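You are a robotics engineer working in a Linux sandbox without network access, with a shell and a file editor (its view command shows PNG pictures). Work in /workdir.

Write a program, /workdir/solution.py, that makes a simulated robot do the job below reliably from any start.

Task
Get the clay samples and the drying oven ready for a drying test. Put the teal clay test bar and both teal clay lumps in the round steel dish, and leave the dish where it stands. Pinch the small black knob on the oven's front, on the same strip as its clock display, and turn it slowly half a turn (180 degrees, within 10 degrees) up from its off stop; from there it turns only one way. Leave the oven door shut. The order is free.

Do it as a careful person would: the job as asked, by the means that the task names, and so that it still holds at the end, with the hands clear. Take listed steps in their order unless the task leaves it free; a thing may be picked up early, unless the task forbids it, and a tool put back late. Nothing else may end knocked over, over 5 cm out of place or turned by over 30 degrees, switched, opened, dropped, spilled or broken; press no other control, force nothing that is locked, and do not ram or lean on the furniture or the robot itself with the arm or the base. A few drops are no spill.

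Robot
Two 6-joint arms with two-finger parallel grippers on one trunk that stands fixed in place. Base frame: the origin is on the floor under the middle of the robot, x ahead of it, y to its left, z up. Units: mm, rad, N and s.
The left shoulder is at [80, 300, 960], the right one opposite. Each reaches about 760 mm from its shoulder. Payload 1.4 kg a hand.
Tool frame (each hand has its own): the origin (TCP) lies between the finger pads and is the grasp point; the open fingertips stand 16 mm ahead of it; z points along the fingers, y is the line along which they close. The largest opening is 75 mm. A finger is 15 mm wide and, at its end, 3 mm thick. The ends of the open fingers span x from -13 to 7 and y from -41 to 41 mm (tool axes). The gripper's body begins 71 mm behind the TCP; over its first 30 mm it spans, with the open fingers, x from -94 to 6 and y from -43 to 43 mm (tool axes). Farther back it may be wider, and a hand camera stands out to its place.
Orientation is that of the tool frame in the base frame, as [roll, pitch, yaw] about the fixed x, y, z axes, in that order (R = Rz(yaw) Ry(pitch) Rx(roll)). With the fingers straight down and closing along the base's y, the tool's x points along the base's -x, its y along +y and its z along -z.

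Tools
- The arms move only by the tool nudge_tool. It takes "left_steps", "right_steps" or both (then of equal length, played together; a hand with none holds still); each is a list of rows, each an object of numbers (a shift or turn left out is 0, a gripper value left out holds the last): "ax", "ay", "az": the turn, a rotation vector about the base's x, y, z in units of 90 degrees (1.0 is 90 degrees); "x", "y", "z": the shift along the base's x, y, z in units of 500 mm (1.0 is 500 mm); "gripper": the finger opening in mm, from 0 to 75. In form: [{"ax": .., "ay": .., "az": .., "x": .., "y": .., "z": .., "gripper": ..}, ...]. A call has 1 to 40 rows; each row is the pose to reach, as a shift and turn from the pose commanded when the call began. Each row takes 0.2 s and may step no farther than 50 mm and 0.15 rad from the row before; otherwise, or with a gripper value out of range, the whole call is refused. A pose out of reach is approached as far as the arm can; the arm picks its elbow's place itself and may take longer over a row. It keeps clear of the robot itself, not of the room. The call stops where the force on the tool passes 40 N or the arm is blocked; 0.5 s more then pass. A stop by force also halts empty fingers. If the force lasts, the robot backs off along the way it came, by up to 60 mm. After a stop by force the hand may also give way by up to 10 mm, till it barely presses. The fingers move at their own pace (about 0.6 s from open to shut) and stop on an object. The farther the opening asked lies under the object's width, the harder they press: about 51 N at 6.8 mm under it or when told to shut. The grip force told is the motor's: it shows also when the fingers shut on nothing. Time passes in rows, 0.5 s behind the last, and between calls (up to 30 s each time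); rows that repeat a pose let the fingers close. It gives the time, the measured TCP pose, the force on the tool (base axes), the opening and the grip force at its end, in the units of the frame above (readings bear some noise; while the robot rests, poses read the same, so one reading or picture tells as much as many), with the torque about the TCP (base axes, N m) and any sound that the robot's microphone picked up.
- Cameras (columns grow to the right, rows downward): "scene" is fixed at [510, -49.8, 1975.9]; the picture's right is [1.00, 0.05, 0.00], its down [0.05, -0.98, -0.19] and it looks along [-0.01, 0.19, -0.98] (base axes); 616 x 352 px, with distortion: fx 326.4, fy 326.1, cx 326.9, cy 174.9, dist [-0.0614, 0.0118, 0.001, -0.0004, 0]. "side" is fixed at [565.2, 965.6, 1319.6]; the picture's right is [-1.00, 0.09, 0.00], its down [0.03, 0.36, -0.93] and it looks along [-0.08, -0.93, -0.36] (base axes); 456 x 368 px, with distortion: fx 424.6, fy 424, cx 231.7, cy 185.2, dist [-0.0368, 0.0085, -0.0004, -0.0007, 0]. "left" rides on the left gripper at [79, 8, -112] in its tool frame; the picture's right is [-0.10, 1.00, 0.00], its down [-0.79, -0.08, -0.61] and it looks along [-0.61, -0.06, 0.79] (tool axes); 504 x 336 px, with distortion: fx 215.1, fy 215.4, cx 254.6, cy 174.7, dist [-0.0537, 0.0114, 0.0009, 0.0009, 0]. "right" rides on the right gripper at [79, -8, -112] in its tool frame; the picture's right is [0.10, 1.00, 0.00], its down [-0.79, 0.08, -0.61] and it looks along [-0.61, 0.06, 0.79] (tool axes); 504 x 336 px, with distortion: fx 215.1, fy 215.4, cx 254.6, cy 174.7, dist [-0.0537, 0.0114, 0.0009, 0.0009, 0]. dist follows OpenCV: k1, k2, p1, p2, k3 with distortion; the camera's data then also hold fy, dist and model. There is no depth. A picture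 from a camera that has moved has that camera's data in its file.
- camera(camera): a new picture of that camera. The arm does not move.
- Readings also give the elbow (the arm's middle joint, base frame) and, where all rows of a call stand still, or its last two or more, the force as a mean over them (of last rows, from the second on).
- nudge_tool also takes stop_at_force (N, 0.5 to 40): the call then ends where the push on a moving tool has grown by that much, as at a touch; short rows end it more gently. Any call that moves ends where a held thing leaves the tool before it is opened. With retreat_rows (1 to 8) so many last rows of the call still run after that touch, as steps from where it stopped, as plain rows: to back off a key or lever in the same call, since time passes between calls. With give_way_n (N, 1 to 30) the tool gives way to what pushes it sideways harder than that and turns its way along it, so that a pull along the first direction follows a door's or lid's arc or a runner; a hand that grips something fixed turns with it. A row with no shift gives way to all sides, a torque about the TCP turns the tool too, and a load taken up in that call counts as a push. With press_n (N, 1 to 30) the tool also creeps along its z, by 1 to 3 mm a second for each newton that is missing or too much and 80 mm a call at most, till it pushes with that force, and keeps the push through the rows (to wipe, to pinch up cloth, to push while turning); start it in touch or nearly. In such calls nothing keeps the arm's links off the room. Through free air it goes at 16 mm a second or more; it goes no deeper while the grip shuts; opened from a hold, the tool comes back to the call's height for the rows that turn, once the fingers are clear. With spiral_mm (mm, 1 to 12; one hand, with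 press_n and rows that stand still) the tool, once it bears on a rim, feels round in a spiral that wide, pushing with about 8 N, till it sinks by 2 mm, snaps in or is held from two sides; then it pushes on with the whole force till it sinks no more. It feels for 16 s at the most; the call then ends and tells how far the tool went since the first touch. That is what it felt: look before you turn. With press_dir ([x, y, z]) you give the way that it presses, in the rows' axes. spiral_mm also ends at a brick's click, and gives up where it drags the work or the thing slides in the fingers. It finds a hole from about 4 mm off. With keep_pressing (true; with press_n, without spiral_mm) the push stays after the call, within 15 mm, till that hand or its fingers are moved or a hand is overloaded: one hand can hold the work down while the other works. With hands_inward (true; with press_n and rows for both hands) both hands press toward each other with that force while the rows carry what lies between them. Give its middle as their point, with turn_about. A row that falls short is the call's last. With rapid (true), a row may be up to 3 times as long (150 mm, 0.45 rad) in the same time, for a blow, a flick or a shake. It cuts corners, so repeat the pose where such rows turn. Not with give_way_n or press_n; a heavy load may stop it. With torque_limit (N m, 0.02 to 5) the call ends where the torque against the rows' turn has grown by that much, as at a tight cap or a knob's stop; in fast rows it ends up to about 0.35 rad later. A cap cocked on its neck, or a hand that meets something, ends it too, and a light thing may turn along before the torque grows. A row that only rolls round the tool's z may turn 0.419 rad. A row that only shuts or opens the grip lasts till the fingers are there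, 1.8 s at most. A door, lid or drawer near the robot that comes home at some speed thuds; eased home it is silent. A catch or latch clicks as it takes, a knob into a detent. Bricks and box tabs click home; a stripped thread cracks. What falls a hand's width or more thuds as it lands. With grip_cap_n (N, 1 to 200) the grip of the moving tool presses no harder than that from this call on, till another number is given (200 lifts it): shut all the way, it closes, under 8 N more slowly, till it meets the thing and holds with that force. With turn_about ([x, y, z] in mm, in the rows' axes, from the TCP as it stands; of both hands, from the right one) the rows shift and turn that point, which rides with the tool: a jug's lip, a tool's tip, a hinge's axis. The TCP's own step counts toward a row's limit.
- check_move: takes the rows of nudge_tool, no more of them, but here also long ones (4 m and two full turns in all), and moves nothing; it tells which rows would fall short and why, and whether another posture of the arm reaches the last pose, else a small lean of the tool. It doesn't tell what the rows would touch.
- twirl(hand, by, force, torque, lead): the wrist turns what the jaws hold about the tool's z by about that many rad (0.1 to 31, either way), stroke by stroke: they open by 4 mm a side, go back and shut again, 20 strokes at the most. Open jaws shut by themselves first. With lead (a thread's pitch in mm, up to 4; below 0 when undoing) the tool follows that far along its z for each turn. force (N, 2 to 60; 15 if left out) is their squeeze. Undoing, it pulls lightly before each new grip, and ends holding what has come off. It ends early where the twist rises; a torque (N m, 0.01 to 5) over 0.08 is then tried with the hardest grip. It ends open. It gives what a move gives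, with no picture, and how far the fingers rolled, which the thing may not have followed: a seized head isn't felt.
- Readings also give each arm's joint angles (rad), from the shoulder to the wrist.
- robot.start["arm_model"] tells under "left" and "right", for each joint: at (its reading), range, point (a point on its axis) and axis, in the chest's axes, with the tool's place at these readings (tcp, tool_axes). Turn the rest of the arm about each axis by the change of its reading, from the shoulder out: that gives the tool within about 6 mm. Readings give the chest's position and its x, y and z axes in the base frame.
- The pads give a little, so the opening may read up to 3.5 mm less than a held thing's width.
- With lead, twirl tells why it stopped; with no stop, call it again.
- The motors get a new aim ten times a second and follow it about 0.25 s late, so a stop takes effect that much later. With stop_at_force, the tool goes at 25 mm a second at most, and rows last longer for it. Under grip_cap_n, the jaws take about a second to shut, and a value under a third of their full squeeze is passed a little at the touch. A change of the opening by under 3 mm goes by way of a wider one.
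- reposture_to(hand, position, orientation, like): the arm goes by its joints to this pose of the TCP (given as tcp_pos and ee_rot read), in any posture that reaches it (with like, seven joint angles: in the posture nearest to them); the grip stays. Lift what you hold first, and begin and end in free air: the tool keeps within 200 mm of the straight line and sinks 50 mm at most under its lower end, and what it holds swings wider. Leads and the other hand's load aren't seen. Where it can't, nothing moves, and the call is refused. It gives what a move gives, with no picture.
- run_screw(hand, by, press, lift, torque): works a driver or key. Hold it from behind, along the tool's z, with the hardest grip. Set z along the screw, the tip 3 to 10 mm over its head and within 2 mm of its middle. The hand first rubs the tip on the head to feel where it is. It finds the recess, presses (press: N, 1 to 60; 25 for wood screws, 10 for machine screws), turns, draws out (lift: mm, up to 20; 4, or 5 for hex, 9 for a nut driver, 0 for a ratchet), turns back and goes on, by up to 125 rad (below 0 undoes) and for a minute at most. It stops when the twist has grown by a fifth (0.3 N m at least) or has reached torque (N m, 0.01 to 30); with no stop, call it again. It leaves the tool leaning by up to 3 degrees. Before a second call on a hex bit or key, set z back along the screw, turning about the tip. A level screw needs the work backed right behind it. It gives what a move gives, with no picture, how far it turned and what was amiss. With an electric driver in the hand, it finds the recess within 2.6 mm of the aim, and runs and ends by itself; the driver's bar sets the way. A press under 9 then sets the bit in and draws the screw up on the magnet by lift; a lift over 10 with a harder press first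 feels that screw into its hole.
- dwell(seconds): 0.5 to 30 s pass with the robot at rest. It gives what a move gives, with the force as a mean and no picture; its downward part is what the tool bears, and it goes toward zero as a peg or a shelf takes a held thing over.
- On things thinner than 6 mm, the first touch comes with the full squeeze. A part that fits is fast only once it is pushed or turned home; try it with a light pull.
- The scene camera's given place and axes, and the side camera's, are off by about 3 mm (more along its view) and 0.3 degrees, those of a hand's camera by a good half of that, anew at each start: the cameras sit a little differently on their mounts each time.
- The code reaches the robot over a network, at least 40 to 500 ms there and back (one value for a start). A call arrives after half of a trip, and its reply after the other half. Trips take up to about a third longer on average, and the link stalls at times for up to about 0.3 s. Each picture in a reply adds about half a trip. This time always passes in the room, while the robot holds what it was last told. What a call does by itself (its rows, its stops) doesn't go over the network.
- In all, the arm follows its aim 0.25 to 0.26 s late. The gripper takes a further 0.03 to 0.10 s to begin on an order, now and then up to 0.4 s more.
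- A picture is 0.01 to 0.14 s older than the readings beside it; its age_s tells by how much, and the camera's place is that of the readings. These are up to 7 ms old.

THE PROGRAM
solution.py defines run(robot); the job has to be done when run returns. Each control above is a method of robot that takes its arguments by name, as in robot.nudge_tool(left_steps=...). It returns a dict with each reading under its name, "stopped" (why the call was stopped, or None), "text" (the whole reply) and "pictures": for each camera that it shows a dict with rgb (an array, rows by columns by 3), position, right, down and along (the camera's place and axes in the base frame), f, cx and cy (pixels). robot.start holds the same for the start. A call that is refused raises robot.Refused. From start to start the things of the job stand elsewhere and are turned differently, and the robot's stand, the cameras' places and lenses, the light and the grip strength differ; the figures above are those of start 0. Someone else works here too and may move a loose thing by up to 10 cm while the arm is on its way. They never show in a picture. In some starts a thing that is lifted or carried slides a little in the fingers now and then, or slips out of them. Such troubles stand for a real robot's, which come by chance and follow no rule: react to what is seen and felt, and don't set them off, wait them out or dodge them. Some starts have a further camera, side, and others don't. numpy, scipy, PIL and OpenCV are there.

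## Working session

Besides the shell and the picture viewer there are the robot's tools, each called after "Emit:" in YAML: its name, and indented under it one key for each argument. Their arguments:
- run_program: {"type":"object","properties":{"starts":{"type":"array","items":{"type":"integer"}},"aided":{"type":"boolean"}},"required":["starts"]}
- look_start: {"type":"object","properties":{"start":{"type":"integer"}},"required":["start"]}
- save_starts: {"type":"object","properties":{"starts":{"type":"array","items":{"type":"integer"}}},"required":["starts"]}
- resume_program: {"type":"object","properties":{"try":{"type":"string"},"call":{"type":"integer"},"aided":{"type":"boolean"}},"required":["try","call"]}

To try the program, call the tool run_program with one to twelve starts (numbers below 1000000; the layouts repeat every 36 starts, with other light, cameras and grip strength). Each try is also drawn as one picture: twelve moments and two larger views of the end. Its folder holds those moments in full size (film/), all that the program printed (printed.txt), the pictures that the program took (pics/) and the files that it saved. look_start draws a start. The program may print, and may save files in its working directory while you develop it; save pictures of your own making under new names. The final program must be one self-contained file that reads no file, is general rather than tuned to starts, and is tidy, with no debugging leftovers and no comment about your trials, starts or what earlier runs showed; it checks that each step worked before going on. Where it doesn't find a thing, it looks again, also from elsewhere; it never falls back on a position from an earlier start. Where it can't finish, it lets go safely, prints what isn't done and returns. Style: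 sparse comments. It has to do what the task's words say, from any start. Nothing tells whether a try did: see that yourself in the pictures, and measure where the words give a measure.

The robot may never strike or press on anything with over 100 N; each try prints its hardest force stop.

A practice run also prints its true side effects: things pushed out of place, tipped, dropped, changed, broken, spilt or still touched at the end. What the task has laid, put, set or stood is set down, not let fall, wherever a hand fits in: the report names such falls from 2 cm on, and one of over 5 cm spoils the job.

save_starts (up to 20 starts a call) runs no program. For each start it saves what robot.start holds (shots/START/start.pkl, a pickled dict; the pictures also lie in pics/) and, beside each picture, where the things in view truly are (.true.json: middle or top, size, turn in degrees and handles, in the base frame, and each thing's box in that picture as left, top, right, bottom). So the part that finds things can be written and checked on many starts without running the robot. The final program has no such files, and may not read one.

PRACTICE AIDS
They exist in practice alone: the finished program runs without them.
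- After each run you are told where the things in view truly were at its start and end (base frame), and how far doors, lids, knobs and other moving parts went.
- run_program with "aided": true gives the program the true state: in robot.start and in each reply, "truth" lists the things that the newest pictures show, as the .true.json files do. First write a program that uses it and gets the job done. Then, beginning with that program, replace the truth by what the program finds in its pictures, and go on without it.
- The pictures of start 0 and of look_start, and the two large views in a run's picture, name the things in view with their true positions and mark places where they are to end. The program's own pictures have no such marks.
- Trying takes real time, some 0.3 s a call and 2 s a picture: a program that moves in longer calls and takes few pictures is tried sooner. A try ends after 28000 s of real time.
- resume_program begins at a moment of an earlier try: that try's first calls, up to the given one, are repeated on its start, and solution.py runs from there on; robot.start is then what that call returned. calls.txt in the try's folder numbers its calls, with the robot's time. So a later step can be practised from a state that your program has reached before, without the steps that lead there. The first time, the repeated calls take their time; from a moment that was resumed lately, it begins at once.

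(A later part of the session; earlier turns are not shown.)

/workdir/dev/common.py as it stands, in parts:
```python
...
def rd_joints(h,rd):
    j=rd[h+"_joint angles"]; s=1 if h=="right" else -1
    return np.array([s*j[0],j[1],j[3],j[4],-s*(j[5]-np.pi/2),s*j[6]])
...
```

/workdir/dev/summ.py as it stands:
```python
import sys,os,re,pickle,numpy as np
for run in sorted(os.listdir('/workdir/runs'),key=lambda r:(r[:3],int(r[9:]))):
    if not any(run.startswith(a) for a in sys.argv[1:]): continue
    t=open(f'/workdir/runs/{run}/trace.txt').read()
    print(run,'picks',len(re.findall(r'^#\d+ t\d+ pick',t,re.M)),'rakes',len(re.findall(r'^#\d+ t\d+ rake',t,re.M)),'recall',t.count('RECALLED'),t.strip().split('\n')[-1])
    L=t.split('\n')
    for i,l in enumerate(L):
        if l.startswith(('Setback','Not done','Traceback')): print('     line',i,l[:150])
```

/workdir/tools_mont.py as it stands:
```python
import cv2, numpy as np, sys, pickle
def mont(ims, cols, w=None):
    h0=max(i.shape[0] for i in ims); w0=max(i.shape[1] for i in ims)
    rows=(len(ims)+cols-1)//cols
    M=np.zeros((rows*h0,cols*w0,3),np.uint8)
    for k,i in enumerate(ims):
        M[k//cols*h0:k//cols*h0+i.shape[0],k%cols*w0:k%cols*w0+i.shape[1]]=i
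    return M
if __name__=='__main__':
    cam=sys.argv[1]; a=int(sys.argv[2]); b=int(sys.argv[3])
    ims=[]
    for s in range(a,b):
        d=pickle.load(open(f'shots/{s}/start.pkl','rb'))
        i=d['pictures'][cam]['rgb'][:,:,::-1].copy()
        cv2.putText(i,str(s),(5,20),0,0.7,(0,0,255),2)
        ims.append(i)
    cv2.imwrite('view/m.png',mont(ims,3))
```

```bash
cd /workdir; python3 dev/summ.py 016; tail -22 runs/016_start13/trace.txt | cut -c1-200; python3 dev/t_slips.py 016
```

```text
016_start1 picks 5 rakes 0 recall 0 END calls 179 clock 280 cpu 21
     line 90 Setback: the left hand has lost its load.
016_start3 picks 4 rakes 0 recall 0 END calls 173 clock 326 cpu 19
     line 105 Setback: the second lump slides in the fingers.
016_start4 picks 5 rakes 0 recall 0 END calls 177 clock 329 cpu 23
016_start11 picks 6 rakes 0 recall 0 END calls 272 clock 409 cpu 28
     line 266 Setback: the second lump cannot be set down.
     line 374 Setback: the second lump cannot be set down.
016_start13 picks 2 rakes 0 recall 0 END calls 45 clock 67 cpu 15
     line 79 Setback: the fingers do not get round the second lump.
     line 85 Setback: a move of the right arm was refused (row 5 steps farther than a row can; nothing moved).
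     line 87 Setback: a move of the right arm was refused (row 6 steps farther than a row can; nothing moved).
     line 89 Setback: a move of the right arm was refused (row 1 steps farther than a row can; nothing moved).
     line 91 Setback: a move of the right arm was refused (row 5 steps farther than a row can; nothing moved).
     line 93 Setback: a move of the right arm was refused (row 5 steps farther than a row can; nothing moved).
     line 95 Setback: a move of the right arm was refused (row 1 steps farther than a row can; nothing moved).
     line 97 Setback: a move of the right arm was refused (row 6 steps farther than a row can; nothing moved).
     line 100 Setback: the right arm has no free way.
     line 103 Setback: a move of the right arm was refused (row 4 steps farther than a row can; nothing moved).
     line 106 Setback: a move of the right arm was refused (row 5 steps farther than a row can; nothing moved).
     line 109 Setback: a move of the right arm was refused (row 5 steps farther than a row can; nothing moved).
     line 112 Setback: a move of the right arm was refused (row 6 steps farther than a row can; nothing moved).
     line 113 Not done: the knob stands at about 0 degrees instead of 180.
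     line 115 Setback: a move of the right arm was refused (row 5 steps farther than a row can; nothing moved).
     line 117 Setback: a move of the right arm was refused (row 5 steps farther than a row can; nothing moved).
     line 119 Setback: a move of the right arm was refused (row 5 steps farther than a row can; nothing moved).
     line 121 Setback: a move of the right arm was refused (row 5 steps farther than a row can; nothing moved).
     line 123 Setback: a move of the right arm was refused (row 5 steps farther than a row can; nothing moved).
     line 125 Setback: a move of the right arm was refused (row 6 steps farther than a row can; nothing moved).
     line 127 Setback: a move of the right arm was refused (row 1 steps farther than a row can; nothing moved).
     line 129 Setback: a move of the right arm was refused (row 5 steps farther than a row can; nothing moved).
     line 130 Not done: not seen in the dish are the bar, the first lump, the second lump.
     line 131 Setback: a move of the right arm was refused (row 1 steps farther than a row can; nothing moved).
     line 132 Setback: a move of the right arm was refused (row 5 steps farther than a row can; nothing moved).
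     line 133 Setback: a move of the right arm was refused (row 6 steps farther than a row can; nothing moved).
016_start15 picks 4 rakes 0 recall 0 END calls 157 clock 240 cpu 20
     line 157 Setback: the left hand has lost its load.
016_start16 picks 3 rakes 0 recall 0 END calls 162 clock 246 cpu 19
016_start17 picks 5 rakes 0 recall 0 END calls 200 clock 341 cpu 19
     line 160 Setback: the fingers do not get round the first lump.
016_start18 picks 6 rakes 0 recall 0 END calls 215 clock 322 cpu 23
     line 342 Setback: the dish is not seen where it was.
016_start19 picks 6 rakes 0 recall 0 END calls 230 clock 401 cpu 21
     line 168 Setback: the left hand has lost its load.
     line 243 Setback: the right hand has lost its load.
016_start24 picks 4 rakes 0 recall 0 END calls 188 clock 314 cpu 19
016_start30 picks 6 rakes 3 recall 0 END calls 259 clock 456 cpu 36
Not done: the knob stands at about 0 degrees instead of 180.
#45 t67 survey()
Setback: a move of the right arm was refused (row 5 steps farther than a row can; nothing moved).
#45 t67 survey()
Setback: a move of the right arm was refused (row 5 steps farther than a row can; nothing moved).
#45 t67 survey()
Setback: a move of the right arm was refused (row 5 steps farther than a row can; nothing moved).
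#45 t67 survey()
Setback: a move of the right arm was refused (row 5 steps farther than a row can; nothing moved).
#45 t67 survey()
Setback: a move of the right arm was refused (row 5 steps farther than a row can; nothing moved).
#45 t67 survey()
Setback: a move of the right arm was refused (row 6 steps farther than a row can; nothing moved).
#45 t67 survey()
Setback: a move of the right arm was refused (row 1 steps farther than a row can; nothing moved).
#45 t67 survey()
Setback: a move of the right arm was refused (row 5 steps farther than a row can; nothing moved).
Not done: not seen in the dish are the bar, the first lump, the second lump.
Setback: a move of the right arm was refused (row 1 steps farther than a row can; nothing moved).
Setback: a move of the right arm was refused (row 5 steps farther than a row can; nothing moved).
Setback: a move of the right arm was refused (row 6 steps farther than a row can; nothing moved).
END calls 45 clock 67 cpu 15
016_start1 #48 lump w 34 F 27 from [566. 200. 925.] to [569. 201. 943.] in row 3  / 3 thing [566.0, 204.0, 910.0] -> [[561.0, 207.0, 910.0]] [[555.0, 206.0, 910.0]] w 14.0
016_start15 #82 lump w 41 F 25 from [584. 497. 942.] to [581.  49. 953.] in row 25 / 34 thing [585.0, 497.0, 917.0] -> [[522.0, 112.0, 910.0]] [[522.0, 112.0, 910.0]] w 20.8
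016_start19 #138 lump w 40 F 24 from [622.  48. 917.] to [624.  49. 933.] in row 3  / 3 thing [624.0, 50.0, 909.0] -> [[622.0, 52.0, 909.0]] [[622.0, 50.0, 909.0]] w 22.4
```

```bash
cd /workdir && sed -n 52,86p runs/016_start13/trace.txt | cut -c1-260; echo; sed -n 135,160p runs/016_start17/trace.txt | cut -c1-220; echo;  sed -n 150,160p runs/016_start15/trace.txt | cut -c1-220
```

```text
         held test bar [ 3.5 -4.5 -3.5] tilt 11 z 931.0
   #28 approach([ 568.4 -146.5  935.5] arr 2.50) -> 2.04 err [-1.4  0.6 -1.1] sag [-0.1 -0.1 -0.2 -0.6 -0.   0. ]
   #28 set_down(right T(13.7 bar right t55 l10 s0 o56 h-1 None)) -> None {bar:[ 575.5 -145.9    0.    13.     0. ] dish:[ 575.5 -159.9    0.     0.     0. ] firs:[680.6 300.4   0.    0.    0. ] oven:[ 715.3 -233.4    0.1    0.     0. ] seco:[602.   33.1   0.  
      TRUE bar[571.0, -150.0, 931.0, -180.0, 11] dish[574.0, -164.0, 921.0, 150.0, 0] lump0[604.0, 29.0, 909.0, -29.0, 22] lump1[683.0, 295.0, 910.0, 130.0, 26]
#28 t43 let_go(right)
      #29 t44 r rows 4 tcp [ 569.1 -152.7  925.7] F [-1.8 -0.8 -0.9] w 39.4 0.1  
      #30 t46 r rows 6 tcp [ 571.6 -152.5  968.9] F [ 0.3 -0.1 -3. ] w 39.4 0.1  
#30 t46 survey()
      #31 t48 r rows 11 tcp [ 397.9 -303.8 1062.3] F [3.3 1.1 2.1] w 39.4 0.0  
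   #32 find_dish( view:scene) -> [0.66 [ 572.1 -154.4    0.     0.     0. ]] 
   #32 observe(view:scene) -> {bar:1.00 dish:0.84 oven:0.98} 
   #32 find_clay( view:scene) -> {firs:[680.8 300.2   0.    0.    0. ] seco:[603.5  36.    0.    0.    0. ]} 
   #32 observe(view:scene) -> {bar:1.00 dish:0.87 firs:1.00 oven:0.98 seco:1.00} 
   #32 survey() -> None {bar:[ 571.3 -142.4    0.2   13.     0. ] dish:[ 574.1 -156.9    0.     0.     0. ] firs:[681.1 300.    0.1   0.    0. ] oven:[ 715.  -233.1    0.1    0.     0. ] seco:[603.9  35.5   0.1   0.    0. ]} in [bar]
      TRUE bar[570.0, -149.0, 926.0, -180.0, 0] dish[574.0, -164.0, 921.0, 150.0, 0] lump0[604.0, 29.0, 909.0, -29.0, 22] lump1[683.0, 295.0, 910.0, 130.0, 26]
#32 t48 pick(right T(10.3 second lump right t45 l0 s-2 o70 h30 None))
      #33 t54 r rows 16 tcp [574.7   6.9 969.6] F [-13.1  -8.2  -4.6] w 69.4 0.1  
   #34 observe(view:right) -> {dish:0.86 firs:0.82 oven:0.98 seco:1.00} off [ 1.1 -1.4  1.6 -1.5 -1.7  2.5] tcp [-3.6  7.2  7.1]
      #35 t56 r rows 3 tcp [574.1   8.8 984.9] F [2.9 2.2 0.9] w 69.4 0.1  
      #36 t57 r rows 2 tcp [573.6   6.4 982.7] F [3.2 2.  1.4] w 69.4 0.0  
      #37 t58 r rows 13 tcp [574.1   7.4 980.8] F [-4.7 -3.7 -1.9] w 69.4 0.0  
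      #38 t58 r rows 4 tcp [574.7   6.5 981. ] F [-0.4 -0.3 -0.9] w 69.4 0.0  
      #39 t59 r rows 2 tcp [573.9   7.5 984.4] F [1.9 1.  0.4] w 69.4 0.0  
      #40 t60 r rows 2 tcp [575.5   8.6 996.3] F [-3.6 -2.1  0.1] w 69.4 0.0  
   #40 approach([593.9  29.3 918.3] arr 2.00) -> 89.39 err [-21.2 -13.3  85.7] sag [-0.2 -0.6  0.5 -1.3  0.2  0.2]
#40 t60 let_go(right)
      #41 t62 r rows 4 tcp [575.8   8.6 998.5] F [-0.9 -0.4  1.1] w 74.4 0.1  
      #42 t63 r rows 2 tcp [575.8   8.7 998.5] F [-2.4 -0.7  0.3] w 74.4 0.1  
Setback: the fingers do not get round the second lump.
#42 t63 survey()
      #43 t64 r rows 27 tcp [575.2   7.5 997.4] F [-0.1  1.  -0.8] w 74.4 0.0  
      #44 t67 r rows 27 tcp [616.5 -51.6 921.1] F [-3.7  0.1  1.3] w 74.4 0.2  
   #45 find_dish( view:scene) -> [0.20 [ 548.3 -302.2    0.     0.     0. ]] 
#45 t67 look_out(right [ 603.5 -149.1  -12.3])
Setback: a move of the right arm was refused (row 5 steps farther than a row can; nothing moved).

      #69 t117 l rows 4 tcp [627.4 -52.8 926.2] F [ 5.3 -3.3 -1.2] w 45.1 0.0  
      #70 t119 l rows 7 tcp [629.2 -51.4 974.7] F [ 3.5 -2.9  1. ] w 45.1 0.0  
#70 t119 survey()
      #71 t124 l rows 19 tcp [ 394.6  301.6 1058.6] F [ 4.5 -2.1  3.9] w 45.1 0.0  
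   #72 find_dish( view:scene) -> [0.58 [645.5 -77.1   0.    0.    0. ]] 
   #72 observe(view:scene) -> {bar:0.87 dish:0.74 oven:1.00 seco:0.92} 
   #72 find_clay( view:scene) -> {firs:[699.1 205.3   0.    0.    0. ]} 
   #72 observe(view:scene) -> {bar:0.86 dish:0.73 firs:1.00 oven:1.00 seco:0.92} 
   #72 survey() -> None {bar:[661.8 -91.1  59.9  13.    0. ] dish:[648.4 -81.2   0.    0.    0. ] firs:[699.8 205.7   0.    0.    0. ] oven:[ 766.1 -244.     0.     0.     0. ] seco:[630.1 -58.4 -30.   13.    0. ]} in [b
      TRUE bar[660.0, -87.0, 926.0, -121.0, 0] dish[647.0, -77.0, 921.0, 67.0, 0] lump0[699.0, 209.0, 909.0, -30.0, 22] lump1[627.0, -54.0, 924.0, -151.0, 26]
#72 t124 pick(left T(-3.4 first lump left t45 l0 s-2 o70 h-15 [621.1  56.   -0.3   0.    0. ]))
      #73 t129 l rows 15 tcp [657.7 219.8 966. ] F [-14.1   2.   -4.3] w 69.9 0.1  
   #74 observe(view:left) -> {bar:0.93 dish:0.91 firs:0.97 oven:0.84} off [ 0.1 -1.3  2.2 -3.2 -0.9  1.5] tcp [ 5.1 -1.   6. ]
      #75 t131 l rows 3 tcp [654.7 219.1 963.8] F [ 6.3 -1.5  0.4] w 69.9 0.0  
      #76 t132 l rows 2 tcp [653.1 218.8 969. ] F [ 4.3 -0.3  0.6] w 69.9 0.1  
      #77 t134 l rows 5 tcp [669.  216.8 941.2] F [-10.6   0.7  -1.8] w 69.9 0.0  
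      #78 t135 l rows 2 tcp [676.6 214.2 939.2] F [7.2 0.  2.4] w 69.9 0.0  
      #79 t136 l rows 2 tcp [671.3 216.3 927.8] F [-8.   1.7 -2. ] w 69.9 0.1  
      #80 t138 l rows 3 tcp [674.7 215.4 933.8] F [-4.3  0.2 -2.7] w 69.9 0.1  
      #81 t139 l rows 3 tcp [681.4 212.8 937.6] F [2.1 0.1 1.9] w 69.9 0.1  
      #82 t140 l rows 3 tcp [674.6 213.2 920. ] F [ 0.2 -0.3  1.3] w 69.9 0.1  
      #83 t142 l rows 2 tcp [675.1 215.7 918.4] F [-3.7  0.8  0.1] w 69.9 0.0  
   #83 approach([690.7 209.7 918.3] arr 2.00) -> 13.47 err [-10.1   4.8   7.5] sag [ 0.  -0.2  0.3 -0.3  0.1 -0. ]
#83 t142 let_go(left)
      #84 t143 l rows 4 tcp [675.2 215.8 918.3] F [-3.2 -0.2 -1.2] w 75.1 0.1  
      #85 t146 l rows 7 tcp [649.7 220.4 964.6] F [10.9 -1.4  1.3] w 75.1 0.0  

   #80 pick(left T(6.0 first lump left t55 l0 s-2 o70 h15 None)) -> None {bar:[579.1 -86.5 131.8  13.    0. ] dish:[593.6 -72.4   0.    0.    0. ] oven:[ 716.6 -191.8    0.2    0.     0. ] seco:[618.1 -45.5 -45.   13.   
      TRUE bar[577.0, -84.0, 926.0, 131.0, 0] dish[593.0, -71.0, 921.0, -118.0, 0] lump0[619.0, -44.0, 923.0, -171.0, 22] lump1[585.0, 497.0, 917.0, 142.0, 27]
#80 t114 set_down(left T(6.0 first lump left t55 l0 s-2 o70 h15 None))
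   #81 observe(view:scene) -> {bar:0.93 dish:0.96 oven:0.97 seco:0.93} 
      #82 t120 l rows 34 tcp [581.2  49.3 953. ] F [-5.2  0.5 -1.5] w 20.8 0.1 stopped in row 25 (left hand): the held thing left the tool; the commanded pose is now the measured one 
#82 t120 let_go(left)
      #83 t122 l rows 4 tcp [581.8  49.  953.7] F [ 3.3 -1.4 -0.3] w 30.7 0.1  
      #84 t123 l rows 6 tcp [570.8  68.6 987.8] F [ 5.5 -2.4  0.7] w 30.7 0.0  
Setback: the left hand has lost its load.
#84 t123 survey()
      #85 t127 l rows 13 tcp [ 392.5  300.4 1067.7] F [ 2.6  0.4 -0.1] w 30.7 0.1  
```

```bash
cd /workdir && sed -n 150,168p runs/016_start19/trace.txt | cut -c1-200; echo; sed -n 225,245p runs/016_start19/trace.txt | cut -c1-200; echo; sed -n 75,92p runs/016_start1/trace.txt | cut -c1-200; echo; sed -n 88,106p runs/016_start3/trace.txt | cut -c1-200; echo; sed -n 334,343p runs/016_start18/trace.txt | cut -c1-200
```

```text
#79 t133 pick(left T(-8.7 first lump left t38 l0 s-2 o70 h0 [624.9  51.8  -0.5   0.    0. ]))
      #80 t138 l rows 14 tcp [616.4 238.5 979. ] F [-13.    1.9  -4.5] w 70.3 0.0  
   #81 observe(view:left) -> {dish:0.71 firs:1.00 oven:1.00} off [ 0.9  0.7 -1.1  0.4 -1.4  1.3] tcp [ 2.7  5.7 -0.6]
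      #82 t140 l rows 2 tcp [612.4 238.2 976.6] F [-6.3  0.2 -3.2] w 70.3 0.0  
      #83 t142 l rows 5 tcp [623.9 239.4 951.6] F [-0.4  0.1  2.3] w 70.3 0.1  
      #84 t143 l rows 2 tcp [627.2 239.2 943.6] F [-6.6 -0.1  1. ] w 70.3 0.0  
      #85 t144 l rows 2 tcp [631.6 237.4 935.6] F [1.9 0.1 0.5] w 70.3 0.1  
      #86 t146 l rows 2 tcp [633.6 241.3 927.9] F [-6.6  0.1 -1.9] w 70.3 0.0  
      #87 t147 l rows 2 tcp [639.9 237.9 922.6] F [ 3.7 -0.7  1.2] w 70.3 0.0  
      #88 t148 l rows 2 tcp [641.  239.6 917.7] F [-7.2  1.  -1.4] w 70.3 0.0  
      #89 t149 l rows 3 tcp [640.  237.9 917.9] F [ 5.8 -0.2  0.6] w 70.3 0.0  
   #89 approach([642.2 244.9 918.9] arr 2.00) -> 2.61 err [ 0.  -1.2 -2.3] sag [-0.  -0.2  0.1 -0.2  0.1  0.1]
      #90 t151 l rows 3 tcp [640.4 239.2 917. ] F [ 1.5 -0.7  4.3] w 70.3 0.1  
      #91 t152 l rows 2 tcp [640.3 238.4 917.8] F [-2.9  1.7 -1.4] w 70.3 0.0  
      #92 t155 l rows 4 tcp [640.7 240.5 917.6] F [-0.8 -0.5  0.7] w 22.7 0.0  
      #93 t156 l rows 4 tcp [642.1 240.6 935.7] F [-7.1  0.7 -1.1] w 0.0 19.3  
#93 t156 let_go(left)
      #94 t159 l rows 4 tcp [642.2 239.9 936.2] F [ 2.5 -0.9  0.5] w 10.1 0.0  
      #95 t161 l rows 6 tcp [621.7 239.8 972.6] F [ 7.6 -1.5  1.1] w 10.1 0.1  

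      #124 t214 r rows 17 tcp [586.1  37.5 972. ] F [-11.1  -9.4  -3.3] w 70.6 0.1  
   #125 observe(view:right) -> {bar:0.83 dish:0.73 firs:1.00 oven:0.95} off [-0.2 -0.3  0.8 -0.1  0.5  3. ] tcp [-1.9  0.  -2.7]
      #126 t216 r rows 3 tcp [584.5  37.8 977.6] F [-4.2 -5.2 -2.3] w 70.6 0.1  
      #127 t218 r rows 5 tcp [600.   42.6 948.3] F [-8.7 -6.7 -1. ] w 70.6 0.0  
      #128 t219 r rows 2 tcp [606.1  46.3 945.2] F [-2.4 -0.7  1.3] w 70.6 0.1  
      #129 t220 r rows 2 tcp [604.5  44.  938.6] F [-7.7 -4.1  0.2] w 70.6 0.0  
      #130 t221 r rows 2 tcp [608.6  45.3 934.8] F [-5.2 -3.5 -0.3] w 70.6 0.1  
      #131 t223 r rows 2 tcp [616.2  46.1 928.8] F [3.9 4.  1.4] w 70.6 0.0  
      #132 t224 r rows 2 tcp [618.   44.4 917.3] F [-5.3 -3.8 -0.2] w 70.6 0.0  
      #133 t225 r rows 2 tcp [621.   48.6 922. ] F [-8.2 -6.2 -0.7] w 70.6 0.1  
      #134 t226 r rows 2 tcp [620.8  47.1 918.9] F [-13.4  -9.8  -1.6] w 70.6 0.0  
   #134 approach([618.4  47.5 916.9] arr 2.00) -> 1.55 err [ 1.2 -0.4  0.5] sag [-0.   0.1 -0.5  0.   0.1 -0. ]
      #135 t228 r rows 3 tcp [620.   49.5 917.1] F [1.4 1.  3. ] w 70.3 0.1  
      #136 t229 r rows 2 tcp [621.9  47.3 916.7] F [1.6 1.4 3. ] w 70.3 0.0  
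      #137 t232 r rows 4 tcp [621.9  48.  917. ] F [-2.5 -2.1  0.5] w 40.3 23.9  
      #138 t234 r rows 3 tcp [623.7  49.  933.4] F [-3.4 -1.3 -0.8] w 22.4 0.0 stopped in row 3 (right hand): the held thing left the tool; the commanded pose is now the measured one 
#138 t234 let_go(right)
      #139 t235 r rows 4 tcp [624.5  49.3 934. ] F [ 0.   0.7 -0.2] w 32.2 0.0  
      #140 t237 r rows 6 tcp [599.9  40.7 972.6] F [8.1 5.3 2. ] w 32.2 0.1  
Setback: the right hand has lost its load.
#140 t237 survey()

      #37 t58 l rows 8 tcp [522.8 209.9 979.9] F [-8.3  2.3 -2.3] w 70.4 0.0  
   #38 observe(view:left) -> {bar:1.00 dish:0.57 firs:0.83 oven:0.93 seco:0.93} off [ 0.5  1.  -0.9  2.6  0.3 -1.2] tcp [-2.9  4.9 -9.8]
      #39 t60 l rows 2 tcp [527.4 210.5 984.6] F [-4.4 -0.1 -0.8] w 70.4 0.0  
      #40 t61 l rows 5 tcp [543.  205.9 957.6] F [-2.8  1.2  1. ] w 70.4 0.1  
      #41 t62 l rows 2 tcp [547.  204.4 950.4] F [-6.4  2.8  0.2] w 70.4 0.1  
      #42 t63 l rows 2 tcp [553.7 203.3 943.5] F [-4.8  0.5  0.3] w 70.4 0.1  
      #43 t64 l rows 2 tcp [559.1 202.2 936.4] F [-4.3  1.1 -0.2] w 70.4 0.0  
      #44 t65 l rows 2 tcp [562.3 200.2 926.6] F [-3.7  1.2  0.5] w 70.4 0.0  
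   #44 approach([560.2 205.3 916.9] arr 2.00) -> 1.76 err [-1.2 -0.2 -0.9] sag [ 0.1 -0.2 -0.1  0.3 -0.1  0.2]
      #45 t66 l rows 2 tcp [565.8 199.3 926.6] F [1.  1.  3.3] w 70.4 0.2  
      #46 t67 l rows 2 tcp [564.5 199.5 923.3] F [3.  0.  2.6] w 70.4 0.1  
      #47 t71 l rows 4 tcp [565.9 199.6 924.7] F [-0.1 -0.7  1.3] w 33.6 26.7  
      #48 t72 l rows 3 tcp [568.9 200.6 943.1] F [1.  0.1 0.7] w 14.0 2.1 stopped in row 3 (left hand): the held thing left the tool; the commanded pose is now the measured one 
#48 t72 let_go(left)
      #49 t74 l rows 4 tcp [569.  200.1 943.9] F [0.6 0.7 0.1] w 24.0 0.0  
      #50 t76 l rows 6 tcp [544.7 206.4 982.8] F [ 6.8 -1.7  0.4] w 24.0 0.1  
Setback: the left hand has lost its load.
#50 t76 survey()

      #48 t90 l rows 2 tcp [638.7 351.5 920. ] F [-6.5 -0.1 -0.6] w 70.0 0.0  
      #49 t91 l rows 2 tcp [643.8 350.7 913.1] F [-7.  -1.1  0.5] w 70.0 0.0  
   #49 approach([643.1 356.8 918.3] arr 2.00) -> 0.89 err [-0.6  0.3  0.2] sag [ 0.2  0.  -0.1  0.1 -0.2  0.1]
      #50 t93 l rows 2 tcp [645.6 351.2 912.6] F [-2.  -0.3  2.6] w 70.0 0.2  
      #51 t94 l rows 2 tcp [645.7 351.5 911.9] F [-8.6 -1.6  1.6] w 70.0 0.0  
      #52 t97 l rows 4 tcp [648.3 351.  913.3] F [-3.5 -0.2  1.7] w 35.0 25.0  
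      #53 t99 l rows 3 tcp [647.4 350.8 930. ] F [-1.9  1.1 -1.6] w 27.5 26.3  
         held lump [ 13.8  -2.7 -24. ] tilt 43 z 912.0
#53 t99 let_go(left)
      #54 t101 l rows 3 tcp [648.3 350.6 928.6] F [-3.9 -0.2  1. ] w 27.5 26.6  
         held lump [ 13.6  -2.9 -24.4] tilt 43 z 911.0
      #55 t102 l rows 2 tcp [651.9 351.3 928.4] F [6.5 0.6 4.3] w 27.5 26.2  
         held lump [ 14.2  -3.3 -23.5] tilt 43 z 911.0
      #56 t103 l rows 2 tcp [652.6 351.1 928.1] F [7.4 0.7 6.1] w 27.5 26.4  
         held lump [ 14.3  -3.3 -22.8] tilt 43 z 911.0
   #56 approach([646.2 356.7 918.6] arr 3) -> 16.30 err [ 5.5  0.6 15.1] sag [ 0.2  0.  -0.1 -0.1 -0.2  0.1]
      #57 t105 l rows 4 tcp [647.2 350.8 915.3] F [ 0.4 -0.2  1. ] w 37.5 0.0  
      #58 t107 l rows 7 tcp [620.7 352.3 965.4] F [8.5 0.9 0.9] w 37.5 0.0  
Setback: the second lump slides in the fingers.

      #174 t249 r rows 2 tcp [ 747.6 -240.1  980.5] F [-9.8 -1.8 -0.9] w 51.8 0.1  
      #175 t250 r rows 2 tcp [ 747.4 -238.6  981.3] F [-9.  -1.5 -0.6] w 51.8 0.1  
      #176 t251 r rows 2 tcp [ 747.7 -238.   980.9] F [-16.6  -3.   -1.3] w 51.8 0.1  
   #176 approach([ 745.7 -239.4  975.9] arr 2.50) -> 2.47 err [-1.9 -0.4 -1.5] sag [-0.1 -0.1  0.1 -0.   0.1  0.1]
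      #177 t253 r rows 4 tcp [ 748.  -239.   981.5] F [-8.5 -2.1 -0.2] w 34.8 54.6  
      #178 t259 r rows 31 tcp [ 746.  -246.2  987.9] F [ 8.2 -0.5  1.9] w 34.8 54.8  
      #179 t261 r rows 4 tcp [ 746.  -243.5  989.8] F [ 5.4 -0.1  1.4] w 51.4 0.0  
      #180 t264 r rows 10 tcp [ 712.8 -244.5  986. ] F [ 8.  -0.4  0.4] w 51.8 0.0  
   #181 observe(view:right) -> {dish:0.19 oven:0.88} off [ 0.7  0.4  0.2  1.5 -0.9 -4. ] tcp [ -3.5   2.3 -13.6]
Setback: the dish is not seen where it was.
```

```bash
cd /workdir && sed -n 30,50p runs/016_start13/calls.txt | cut -c1-250; cat > dev/t_j.py <<'E'
from common import *
L=pickle.load(open(f'/workdir/runs/{sys.argv[1]}/log.pkl','rb'))
for i in range(int(sys.argv[2]),int(sys.argv[3])):
    n,kw,rd=L[i]
    if n!='nudge_tool': continue
    h='left' if 'left_steps' in kw else 'right'; r=kw[h+'_steps'][-1]
    print(i,np.degrees(rd_joints(h,rd)).round(1),'j2',rd[h+'_joint angles'][2],'shift',np.array([r[k]*500 for k in 'xyz']).round(),'turn',np.array([r[k]*90 for k in ('ax','ay','az')]).round(1),[ (k,v) for k,v in rd.items() if k not in L[i-1][2] or k in('stopped',)][:2] if i>int(sys.argv[2]) and L[i-1][0]!='camera' else '')
print(list(rd))
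E
cd dev; python3 t_j.py 016_start13 31 45
```

```text
30 45.7 s nudge_tool
31 48.5 s nudge_tool
32 48.5 s camera
33 54.1 s nudge_tool
34 54.1 s camera
35 55.6 s nudge_tool
36 56.6 s nudge_tool
37 57.5 s nudge_tool
38 58.2 s nudge_tool
39 59.2 s nudge_tool
40 60.1 s nudge_tool
41 62.3 s nudge_tool
42 63.0 s nudge_tool
43 64.2 s nudge_tool
44 66.8 s nudge_tool
45 66.8 s camera
31 [ -0.5 -28.3 127.3  18.9   0.5  -2.6] j2 0.0 shift [-177. -152.   79.] turn [-10.3 -10.3  -0.1] 
33 [31.  51.7 39.3 47.6 -0.4 -1.1] j2 0.0 shift [180. 314. -94.] turn [-4.7 20.3 29.4] 
35 [31.1 53.4 32.8 52.  -0.  -1.2] j2 0.0 shift [-2.  1. 21.] turn [ 0.7 -0.4  0.4] 
36 [30.9 59.5 20.6 60.3 -0.  -1.1] j2 0.0 shift [ 2. -3.  0.] turn [-0.4  1.3 -0.4] [('stopped', None)]
37 [31.  59.4 21.3 59.6 -0.  -1.1] j2 0.0 shift [ 10.   6. -32.] turn [ 1.2 -2.  -0. ] [('stopped', None), ('right hand out of reach, approached as far as the arm can', "row 1 (row 1: the arm can't take that pose from this posture; short by 4.0 mm and 0.017 rad)")]
38 [30.9 59.4 21.3 59.6 -0.  -1.1] j2 0.0 shift [-1. -1.  7.] turn [-2.4  4.5  0.1] [('stopped', None)]
39 [30.9 60.3 18.7 61.1  0.2 -1. ] j2 0.0 shift [-1.  1. -4.] turn [-0.   0.4  0.2] [('stopped', None)]
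40 [30.9 60.3 16.6 61.6  0.2 -1. ] j2 0.0 shift [-0.  0.  4.] turn [ 0.1 -0.1  0.1] [('stopped', None)]
41 [30.9 60.7 15.2 62.2  0.2 -1. ] j2 0.0 shift [0. 0. 0.] turn [0. 0. 0.] [('stopped', None), ('left_mean force', [0.74, -0.04, 0.29])]
42 [30.9 60.7 15.1 62.2  0.2 -1. ] j2 0.0 shift [-9. -6. 47.] turn [ 1.8 -3.   0. ] [('stopped', None), ('right hand out of reach, approached as far as the arm can', "row 1 (row 1: the arm can't take that pose from this posture; short by 16.0 mm and 0.0 rad)")]
43 [30.9 61.4 13.9 63.2  0.2 -1.5] j2 0.0 shift [-357. -206.  515.] turn [ 15.9 -97.5  14.7] [('stopped', None)]
44 [21.  67.9 17.5 58.6  8.4 10.5] j2 0.0 shift [ 179. -108. -468.] turn [ 15.2  80.3 -34.4] [('stopped', None)]
['stopped', 'clock', 'left_tcp_pos', 'left_ee_rot', 'left_ft_force', 'left_moment', 'left_gripper_width', 'left_finger_force', 'left_joint angles', 'left_elbow', 'right_tcp_pos', 'right_ee_rot', 'right_ft_force', 'right_moment', 'right_gripper_width', 'right_finger_force', 'right_joint angles', 'right_elbow', 'right hand out of reach, approached as far as the arm can', "right joints allow a turn about the tool's z of", 'chest position', 'chest axes', 'truth', 'pictures']
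```

```bash
cd /workdir && wc -l src/* && cat build.sh && cat src/1_geometry.py
```

```text
  203 src/1_geometry.py
  471 src/2_vision.py
  303 src/3_planning.py
  131 src/4_motion.py
  380 src/5_job.py
 1488 total
#!/bin/bash
cd /workdir
python3 - "$@" <<'P'
import sys,glob
s='\n\n'.join(open(f).read() for f in sorted(glob.glob('src/*.py'))+(['dev/hook.py'] if sys.argv[1:]==['dev'] else []))
compile(s,'solution.py','exec'); open('solution.py','w').write(s); print(s.count('\n'),'lines')
P
"""Puts the clay bar and both lumps in the steel dish and turns the oven's knob half a turn."""
import itertools
from collections import namedtuple
from contextlib import suppress

import cv2
import numpy as np
from scipy.spatial.transform import Rotation

rad = np.radians
X, Y, Z = np.eye(3)
HANDS = ("left", "right")
LUMPS = ("first lump", "second lump")
KINDS = (("bar",), LUMPS)
CLAY = ("bar",) + LUMPS

# The workplace in the oven's frame: origin on the floor under the knob's root, x into the oven.
BENCH_Z, BENCH_FRONT, BENCH_END, WALL_Y = 900.0, -227.0, -158.6, -355.0
KNOB_Z, KNOB_R, KNOB_BODY, KNOB_FIN = 972.0, 16.6, 15.2, 25.4
STRIP = ((0, 600), (-85, 407), (900, 1028))
DOOR = ((-10, 600), (-85, 407), (1028, 1476))
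HANDLE = ((-71, 0), (-55, -35), (1158, 1354))
SCALE = ((20, 450), (560, 900), (900, 1010))
KNOB = ((-KNOB_FIN, 0), (-KNOB_R, KNOB_R), (KNOB_Z - KNOB_R, KNOB_Z + KNOB_R))
BENCH = ((BENCH_FRONT, 600), (BENCH_END, 2000), (0, BENCH_Z))
BAR = ((-50, 50), (-15, 15), (BENCH_Z, BENCH_Z + 25))
LUMP_R, LUMP_H = 21.0, 24.0
DISH_R, DISH_FLOOR_R, DISH_H, DISH_FLOOR = 74.0, 64.0, 42.0, 13.0

# Joints in this order: azimuth, shoulder, elbow, wrist pitch, wrist swing, roll.
UPPER, FORE, BEND, WRIST, SHOULDER = 264.0, 252.3, 0.2402, 73.8, 20.0
WRIST_TO_TCP = np.array([44.1, 0.0, 166.5])
ARM_BASE = {"left": np.array([60.0, 300.0, 960.0]), "right": np.array([60.0, -300.0, 960.0])}
Q_LOW = np.array([-2.4, -1.4, 0.52, -1.43, -1.43, -1.93])
Q_HIGH = np.array([2.4, 1.95, 2.9, 1.43, 1.43, 1.93])
FOLDED = np.array([0, -0.55, 2.3, 0.25, 0, 0])
TRUNK = ((-200, 150), (-420, 420), (0, 920))
MAST = ((-100, 40), (-40, 40), (0, 2000))
PINCH = np.array([-1.0, 0.0, 8.0])
OPEN = 75.0


def rot(axis, angle):
    """Rotation matrices about a unit axis for an array of angles."""
    k = np.cross(np.eye(3), axis)
    a = np.asarray(angle, float)[..., None, None]
    return np.eye(3) + np.sin(a) * k + (1 - np.cos(a)) * (k @ k)


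def apply(R, v):
    return (R @ np.asarray(v, float)[..., None])[..., 0]


def turn_between(R0, R1):
    return Rotation.from_matrix(R1 @ np.swapaxes(R0, -1, -2)).as_rotvec()


def wrap(angle, period=2 * np.pi):
    return (angle + period / 2) % period - period / 2


def grid(*axes):
    return [a.ravel() for a in np.meshgrid(*axes, indexing="ij")]


def corners(*spans):
    return np.array(list(itertools.product(*spans)), float)


def ring(radius, z, n):
    a = np.arange(n) * 2 * np.pi / n
    return np.c_[radius * np.cos(a), radius * np.sin(a), np.full(n, z)]


def tool(heading, tilt, lean=0.0):
    """Fingers down, tilted towards the heading, then leant sideways about the heading."""
    return rot(Z, heading) @ rot(X, lean) @ rot(Y, np.pi - np.asarray(tilt))


def links(hand, q):
    """Elbow, wrist pitch joint, wrist centre, and the axes of the link between the last two."""
    az, q2, q3, q4 = np.moveaxis(q, -1, 0)[:4]
    out = apply(rot(Z, az), X)

    def along(a):
        return out * np.sin(a)[..., None] + Z * np.cos(a)[..., None]

    elbow = ARM_BASE[hand] + SHOULDER * out + UPPER * along(q2)
    pitch = elbow + FORE * along(q2 + q3 - BEND)
    return elbow, pitch, pitch + WRIST * along(q2 + q3 + q4), rot(Z, az) @ rot(Y, q2 + q3 + q4)


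def forward(hand, q):
    _, _, centre, axes = links(hand, q)
    R = axes @ rot(X, -q[..., 4]) @ rot(Z, q[..., 5])
    return centre + apply(R, WRIST_TO_TCP), R


def inverse(hand, p, R, nearest=False):
    """Joints for tool poses; where out of reach, nan or the stretched arm that comes nearest."""
    w = p - apply(R, WRIST_TO_TCP) - ARM_BASE[hand]
    az = np.arctan2(w[..., 1], w[..., 0])
    A = rot(Z, -az) @ R
    swing = np.arcsin(np.clip(A[..., 1, 2], -1, 1))
    pitch = np.arctan2(A[..., 0, 2], A[..., 2, 2]) % (2 * np.pi)
    B = rot(X, swing) @ rot(Y, -pitch) @ A
    r = np.hypot(w[..., 0], w[..., 1]) - SHOULDER - WRIST * np.sin(pitch)
    h = w[..., 2] - WRIST * np.cos(pitch)
    c = (r * r + h * h - UPPER**2 - FORE**2) / (2 * UPPER * FORE)
    e = np.arccos(np.clip(c, -1, np.cos(Q_LOW[2] - BEND)) if nearest else np.where(abs(c) <= 1, c, np.nan))
    q2 = np.arctan2(r, h) - np.arctan2(FORE * np.sin(e), UPPER + FORE * np.cos(e))
    return np.stack([az, q2, e + BEND, pitch - q2 - e - BEND, swing,
                     np.arctan2(B[..., 1, 0], B[..., 0, 0])], -1)


def joint_room(q):
    return np.nan_to_num(np.minimum(q - Q_LOW, Q_HIGH - q), nan=-1.0).min(-1)


# A finger's outline in the tool frame: x, z and its thickness there.
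FINGER = np.array([[7, 16, 3], [-5, 16, 3], [7, 4, 4], [-16, 5, 4], [7, -9, 6], [-30, -9, 6],
                   [7, -21, 12], [7, -33, 17], [-48, -26, 10], [7, -45, 23], [-66, -40, 13],
                   [7, -65, 23], [-40, -65, 23], [-80, -50, 12], [-94, -57, 12], [-94, -66, 12]], float)
# The rest of the hand as spheres: x, y, z, radius.
BODY = np.array([[x, y, z, 3] for x in (-91, 3) for y in (-41, 0, 41) for z in (-68, -90)]
                + [[-44, 0, z, 31] for z in (-100, -130, -160, -190)] + [[-84, 0, -102, 14]]
                + [[x, 4, -120, 8] for x in (0, 20, 40, 60)]
                + [[x, y, z, 1] for x, z in ((70, -119), (88, -105), (103, -124), (84, -138))
                   for y in (-4, 20)], float)


def finger_points(width, side):
    x, z, thick = FINGER.T
    return np.r_[np.c_[x, np.full_like(x, side * width / 2), z], np.c_[x, side * (width / 2 + thick), z]]


def arm_spheres(hand, q, width):
    """Centres (..., n, 3) and radii of the spheres that cover an arm, and how sure each place is."""
    p, R = forward(hand, q)
    elbow, pitch, centre, axes = links(hand, q)
    body = BODY[:, :3] * (1, 1 if hand == "left" else -1, 1)
    local = np.r_[finger_points(width, 1), finger_points(width, -1), body]
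    motor = [centre + apply(axes, (x, 0, 0)) for x in (-55, -70)]
    arm = np.stack(motor + [pitch] + [pitch + f * (elbow - pitch) for f in (0.25, 0.5, 0.75, 1)], -2)
    points = np.concatenate([p[..., None, :] + local @ np.swapaxes(R, -1, -2), arm], -2)
    radii = np.r_[np.zeros(4 * len(FINGER)), BODY[:, 3], 44, 42, 48, 45, 45, 50, 55]
    doubt = np.r_[1.5 + 0.033 * np.hypot(local[:, 0], local[:, 2] - 10), np.full(7, 7.0)]
    return points, radii, doubt


def box_distance(P, box):
    d = np.stack([np.maximum(lo - P[..., i], P[..., i] - hi) for i, (lo, hi) in enumerate(box)])
    return np.linalg.norm(np.maximum(d, 0), axis=0) + np.minimum(d.max(0), 0)


def frame(place):
    """Axes and origin for a place: x, y, yaw, rise above the bench, and pitch."""
    R, pivot = rot(Z, place[2]) @ rot(Y, place[4]), (BENCH_Z + 12) * Z
    return R, (place[0], place[1], place[3]) + pivot - R @ pivot


def into(P, place):
    R, origin = frame(place)
    return (P - origin) @ R


def out_of(P, place):
    R, origin = frame(place)
    return np.asarray(P, float) @ R.T + origin


def thing_distance(P, name, place):
    """Distance of points to the dish's wall or to a piece of clay."""
    if name == "bar":
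        return box_distance(into(P, place), BAR)
    r, h = np.hypot(P[..., 0] - place[0], P[..., 1] - place[1]), P[..., 2] - BENCH_Z - place[3]
    if name == "dish":
        foot, slope = DISH_FLOOR_R - 1, DISH_R - DISH_FLOOR_R
        f = np.clip(((r - foot) * slope + h * DISH_H) / (slope**2 + DISH_H**2), 0, 1)
        return np.hypot(r - foot - f * slope, h - f * DISH_H) - 1.5
    return np.hypot(np.maximum(r - LUMP_R + LUMP_H / 2, 0), h - LUMP_H / 2) - LUMP_H / 2


def spine(name, place, dish):
    """Points along a piece, and how far each is from the dish's middle."""
    along = np.linspace(-46, 46, 24) if name == "bar" else np.zeros(1)
    return along, np.linalg.norm(out_of(np.outer(along, X) + BENCH_Z * Z, place)[:, :2] - dish[:2], axis=1)


def lies_in(name, place, dish):
    return spine(name, place, dish)[1].max() < (DISH_R - 4 if name == "bar" else DISH_FLOOR_R)


def resting(name, place, dish):
    """Completes a place seen from above by the rise and pitch that the dish's floor and rim give it."""
    along, r = spine(name, place, dish)
    if r.min() > DISH_FLOOR_R:
        return place
    ground = np.select([r < DISH_R - 4, r < DISH_R + 3], [DISH_FLOOR, DISH_H], 0)
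    pitch = np.linspace(-0.7, 0.7, 29)
    rise = (ground + np.outer(np.tan(pitch), along)).max(1)
    k = np.argmin(rise + abs(pitch))
    return np.r_[place[:3], rise[k], pitch[k]]
```

```bash
cd /workdir && cat src/4_motion.py
```

```text
class Trouble(Exception):
    """A step did not work out."""


class Arm:
    """Moves an arm by its true joint angles, leading each joint by its sag and its friction."""

    FRICTION = rad([0.2, 0.75, 0.42, 0.33, 0.3, 0.27])
    SAG_UNDER_BAR = rad([0, -0.55, -0.15, -0.6, 0, 0])

    def __init__(self, robot, belief, hand):
        self.robot, self.belief, self.hand = robot, belief, hand
        self.read(robot.start)
        self.aim = self.joints.copy()
        self.sag = np.zeros(6)
        self.weight = 0.0
        self.load = None
        self.calibrated = False

    def read(self, reply):
        j, side = reply[self.hand + "_joint angles"], 1 if self.hand == "right" else -1
        self.joints = np.array([side * j[0], j[1], j[3], j[4], side * (np.pi / 2 - j[5]), side * j[6]])
        self.width = reply[self.hand + "_gripper_width"]

    @property
    def q(self):
        return self.joints + self.belief.offset(self.hand)

    @property
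    def pose(self):
        return forward(self.hand, self.q)

    @property
    def front(self):
        """The outline of the load, or else of the fingers."""
        p, R = self.pose
        fingers = np.r_[finger_points(self.width, 1), finger_points(self.width, -1)]
        return p + (fingers if self.load is None else self.load) @ R.T

    def lead(self, joints, way):
        reach = np.linalg.norm((forward(self.hand, joints)[0] - ARM_BASE[self.hand])[:2])
        return self.sag + self.weight * self.SAG_UNDER_BAR + way * self.FRICTION * (1, reach / 550, 1, 1, 1, 1)

    def send(self, aims, opening=None, **options):
        p, R = forward(self.hand, np.vstack([self.aim, aims]))
        steps = np.c_[(p[1:] - p[0]) / 500, turn_between(R[0], R[1:]) / (np.pi / 2)]
        grip = {} if opening is None else {"gripper": float(np.clip(opening, 0, OPEN))}
        rows = [dict(zip(("x", "y", "z", "ax", "ay", "az"), step), **grip) for step in steps.tolist()]
        try:
            reply, before = self.robot.nudge_tool(**{self.hand + "_steps": rows}, **options), self.joints
        except self.robot.Refused as refusal:
            raise Trouble(f"a move of the {self.hand} arm was refused ({refusal})") from refusal
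        self.read(reply)
        self.belief.moved(self.hand, self.joints - before)
        self.aim = aims[-1]
        if reply["stopped"]:
            self.aim, self.sag = self.joints.copy(), np.zeros(6)
        if self.load is not None and (self.width < 15 or "left the tool" in str(reply["stopped"])):
            self.load, self.weight = None, 0.0
            raise Trouble(f"the {self.hand} hand has lost its load")
        if reply["stopped"]:
            raise Trouble(f"the {self.hand} arm was stopped ({reply['stopped']})")

    def grip(self, opening, force=200):
        self.send(np.tile(self.aim, (4, 1)), opening, grip_cap_n=force)

    def follow(self, path, speed, opening=None):
        """Eases along a path of joint angles, at up to speed mm/s."""
        if not np.isfinite(path).all():
            raise Trouble(f"a pose is out of the {self.hand} arm's reach")
        time = np.r_[0, np.cumsum(np.maximum(self.effort(path, 300), 250 * abs(np.diff(path, axis=0)).max(1)))] / speed
        s = np.linspace(0, 1, int(np.ceil(1.4 * time[-1] / 0.2)) + 2)[1:]
        eased = (s - 0.4 * np.sin(2 * np.pi * s) / (2 * np.pi)) * time[-1]
        goals = np.array([np.interp(eased, time, joint) for joint in path.T]).T - self.belief.offset(self.hand)
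        aims, at, way, start = [self.aim], self.joints, np.zeros(6), self.joints
        for goal in goals:
            moving = abs(goal - at) > 2e-3
            way, at = np.where(moving, np.sign(goal - at), way), np.where(moving, goal, at)
            aim = np.where(moving, goal + self.lead(goal, way), aims[-1])
            parts = int(self.effort(np.array([aims[-1], aim]), 330)[0] / 45) + 1
            aims.extend(np.linspace(aims[-1], aim, parts + 1)[1:])
        for chunk in np.array_split(np.array(aims[1:]), (len(aims) + 38) // 40):
            self.send(chunk, opening)
        surprise = np.clip(self.aim - self.joints - self.lead(self.joints, way), -0.012, 0.012)
        self.sag += 0.35 * surprise * (way * (self.joints - start) > 0.03)

    def effort(self, path, lever):
        p, R = forward(self.hand, path)
        return np.maximum(np.linalg.norm(np.diff(p, axis=0), axis=1), lever * np.linalg.norm(turn_between(R[:-1], R[1:]), axis=1))

    def line(self, p, R, speed, opening=None):
        (p0, R0), s = self.pose, np.linspace(0, 1, 9)[:, None]
        turns = Rotation.from_rotvec(s * turn_between(R0, R)).as_matrix()
        self.follow(inverse(self.hand, p0 + s * (p - p0), turns @ R0, nearest=True), speed, opening)

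    def miss(self, p, R, q=None):
        """How far the tool is from a pose, with turns counted as millimetres too."""
        at, axes = forward(self.hand, self.q if q is None else q)
        return np.concatenate([p - at, 90 * turn_between(axes, R)], -1)

    def step(self, p, R):
        """A short, damped move towards a pose, which takes up most of the joints' friction."""
        miss = self.miss(p, R)
        J = (miss - self.miss(p, R, self.q + 1e-4 * np.eye(6))).T / 1e-4
        change = np.linalg.solve(J.T @ J + 30**2 * np.eye(6), J.T @ miss)
        way = np.sign(change) * (abs(change) * np.linalg.norm(J, axis=0) > 0.7)
        slack = way * np.maximum(way * (self.joints + self.lead(self.joints, 0.8 * way) - self.aim), 0)
        aim = np.clip(self.aim + 0.95 * change + slack, *(self.joints + change + self.lead(self.joints, 0) + d for d in (-0.035, 0.035)))
        self.send(np.linspace(self.aim, aim, 3 + int(self.effort(np.array([self.aim, aim]), 330)[0] / 12))[1:])

    def press(self, p, R):
        """Leans lightly towards a pose that lies beyond a surface."""
        for _ in range(2):
            self.step(p, R)

    def settle(self, p, R, tolerance, tries=4):
        """Corrects what friction has left of a move, and gives the distance that remains."""
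        for _ in range(tries):
            if np.linalg.norm(self.miss(p, R)) < tolerance:
                break
            self.step(p, R)
        return np.linalg.norm(self.miss(p, R))

    def approach(self, p, R, tolerance):
        """Goes to a pose in short steps and stops where it is held up. Gives the distance left."""
        start = self.pose[0]
        for goal in np.linspace(start, p, int(np.linalg.norm(p - start) / 11) + 2)[1:]:
            self.step(goal, R)
            if self.settle(goal, R, 5, 2) > 7:
                return np.linalg.norm(self.miss(p, R))
        return self.settle(p, R, tolerance, 2)
```

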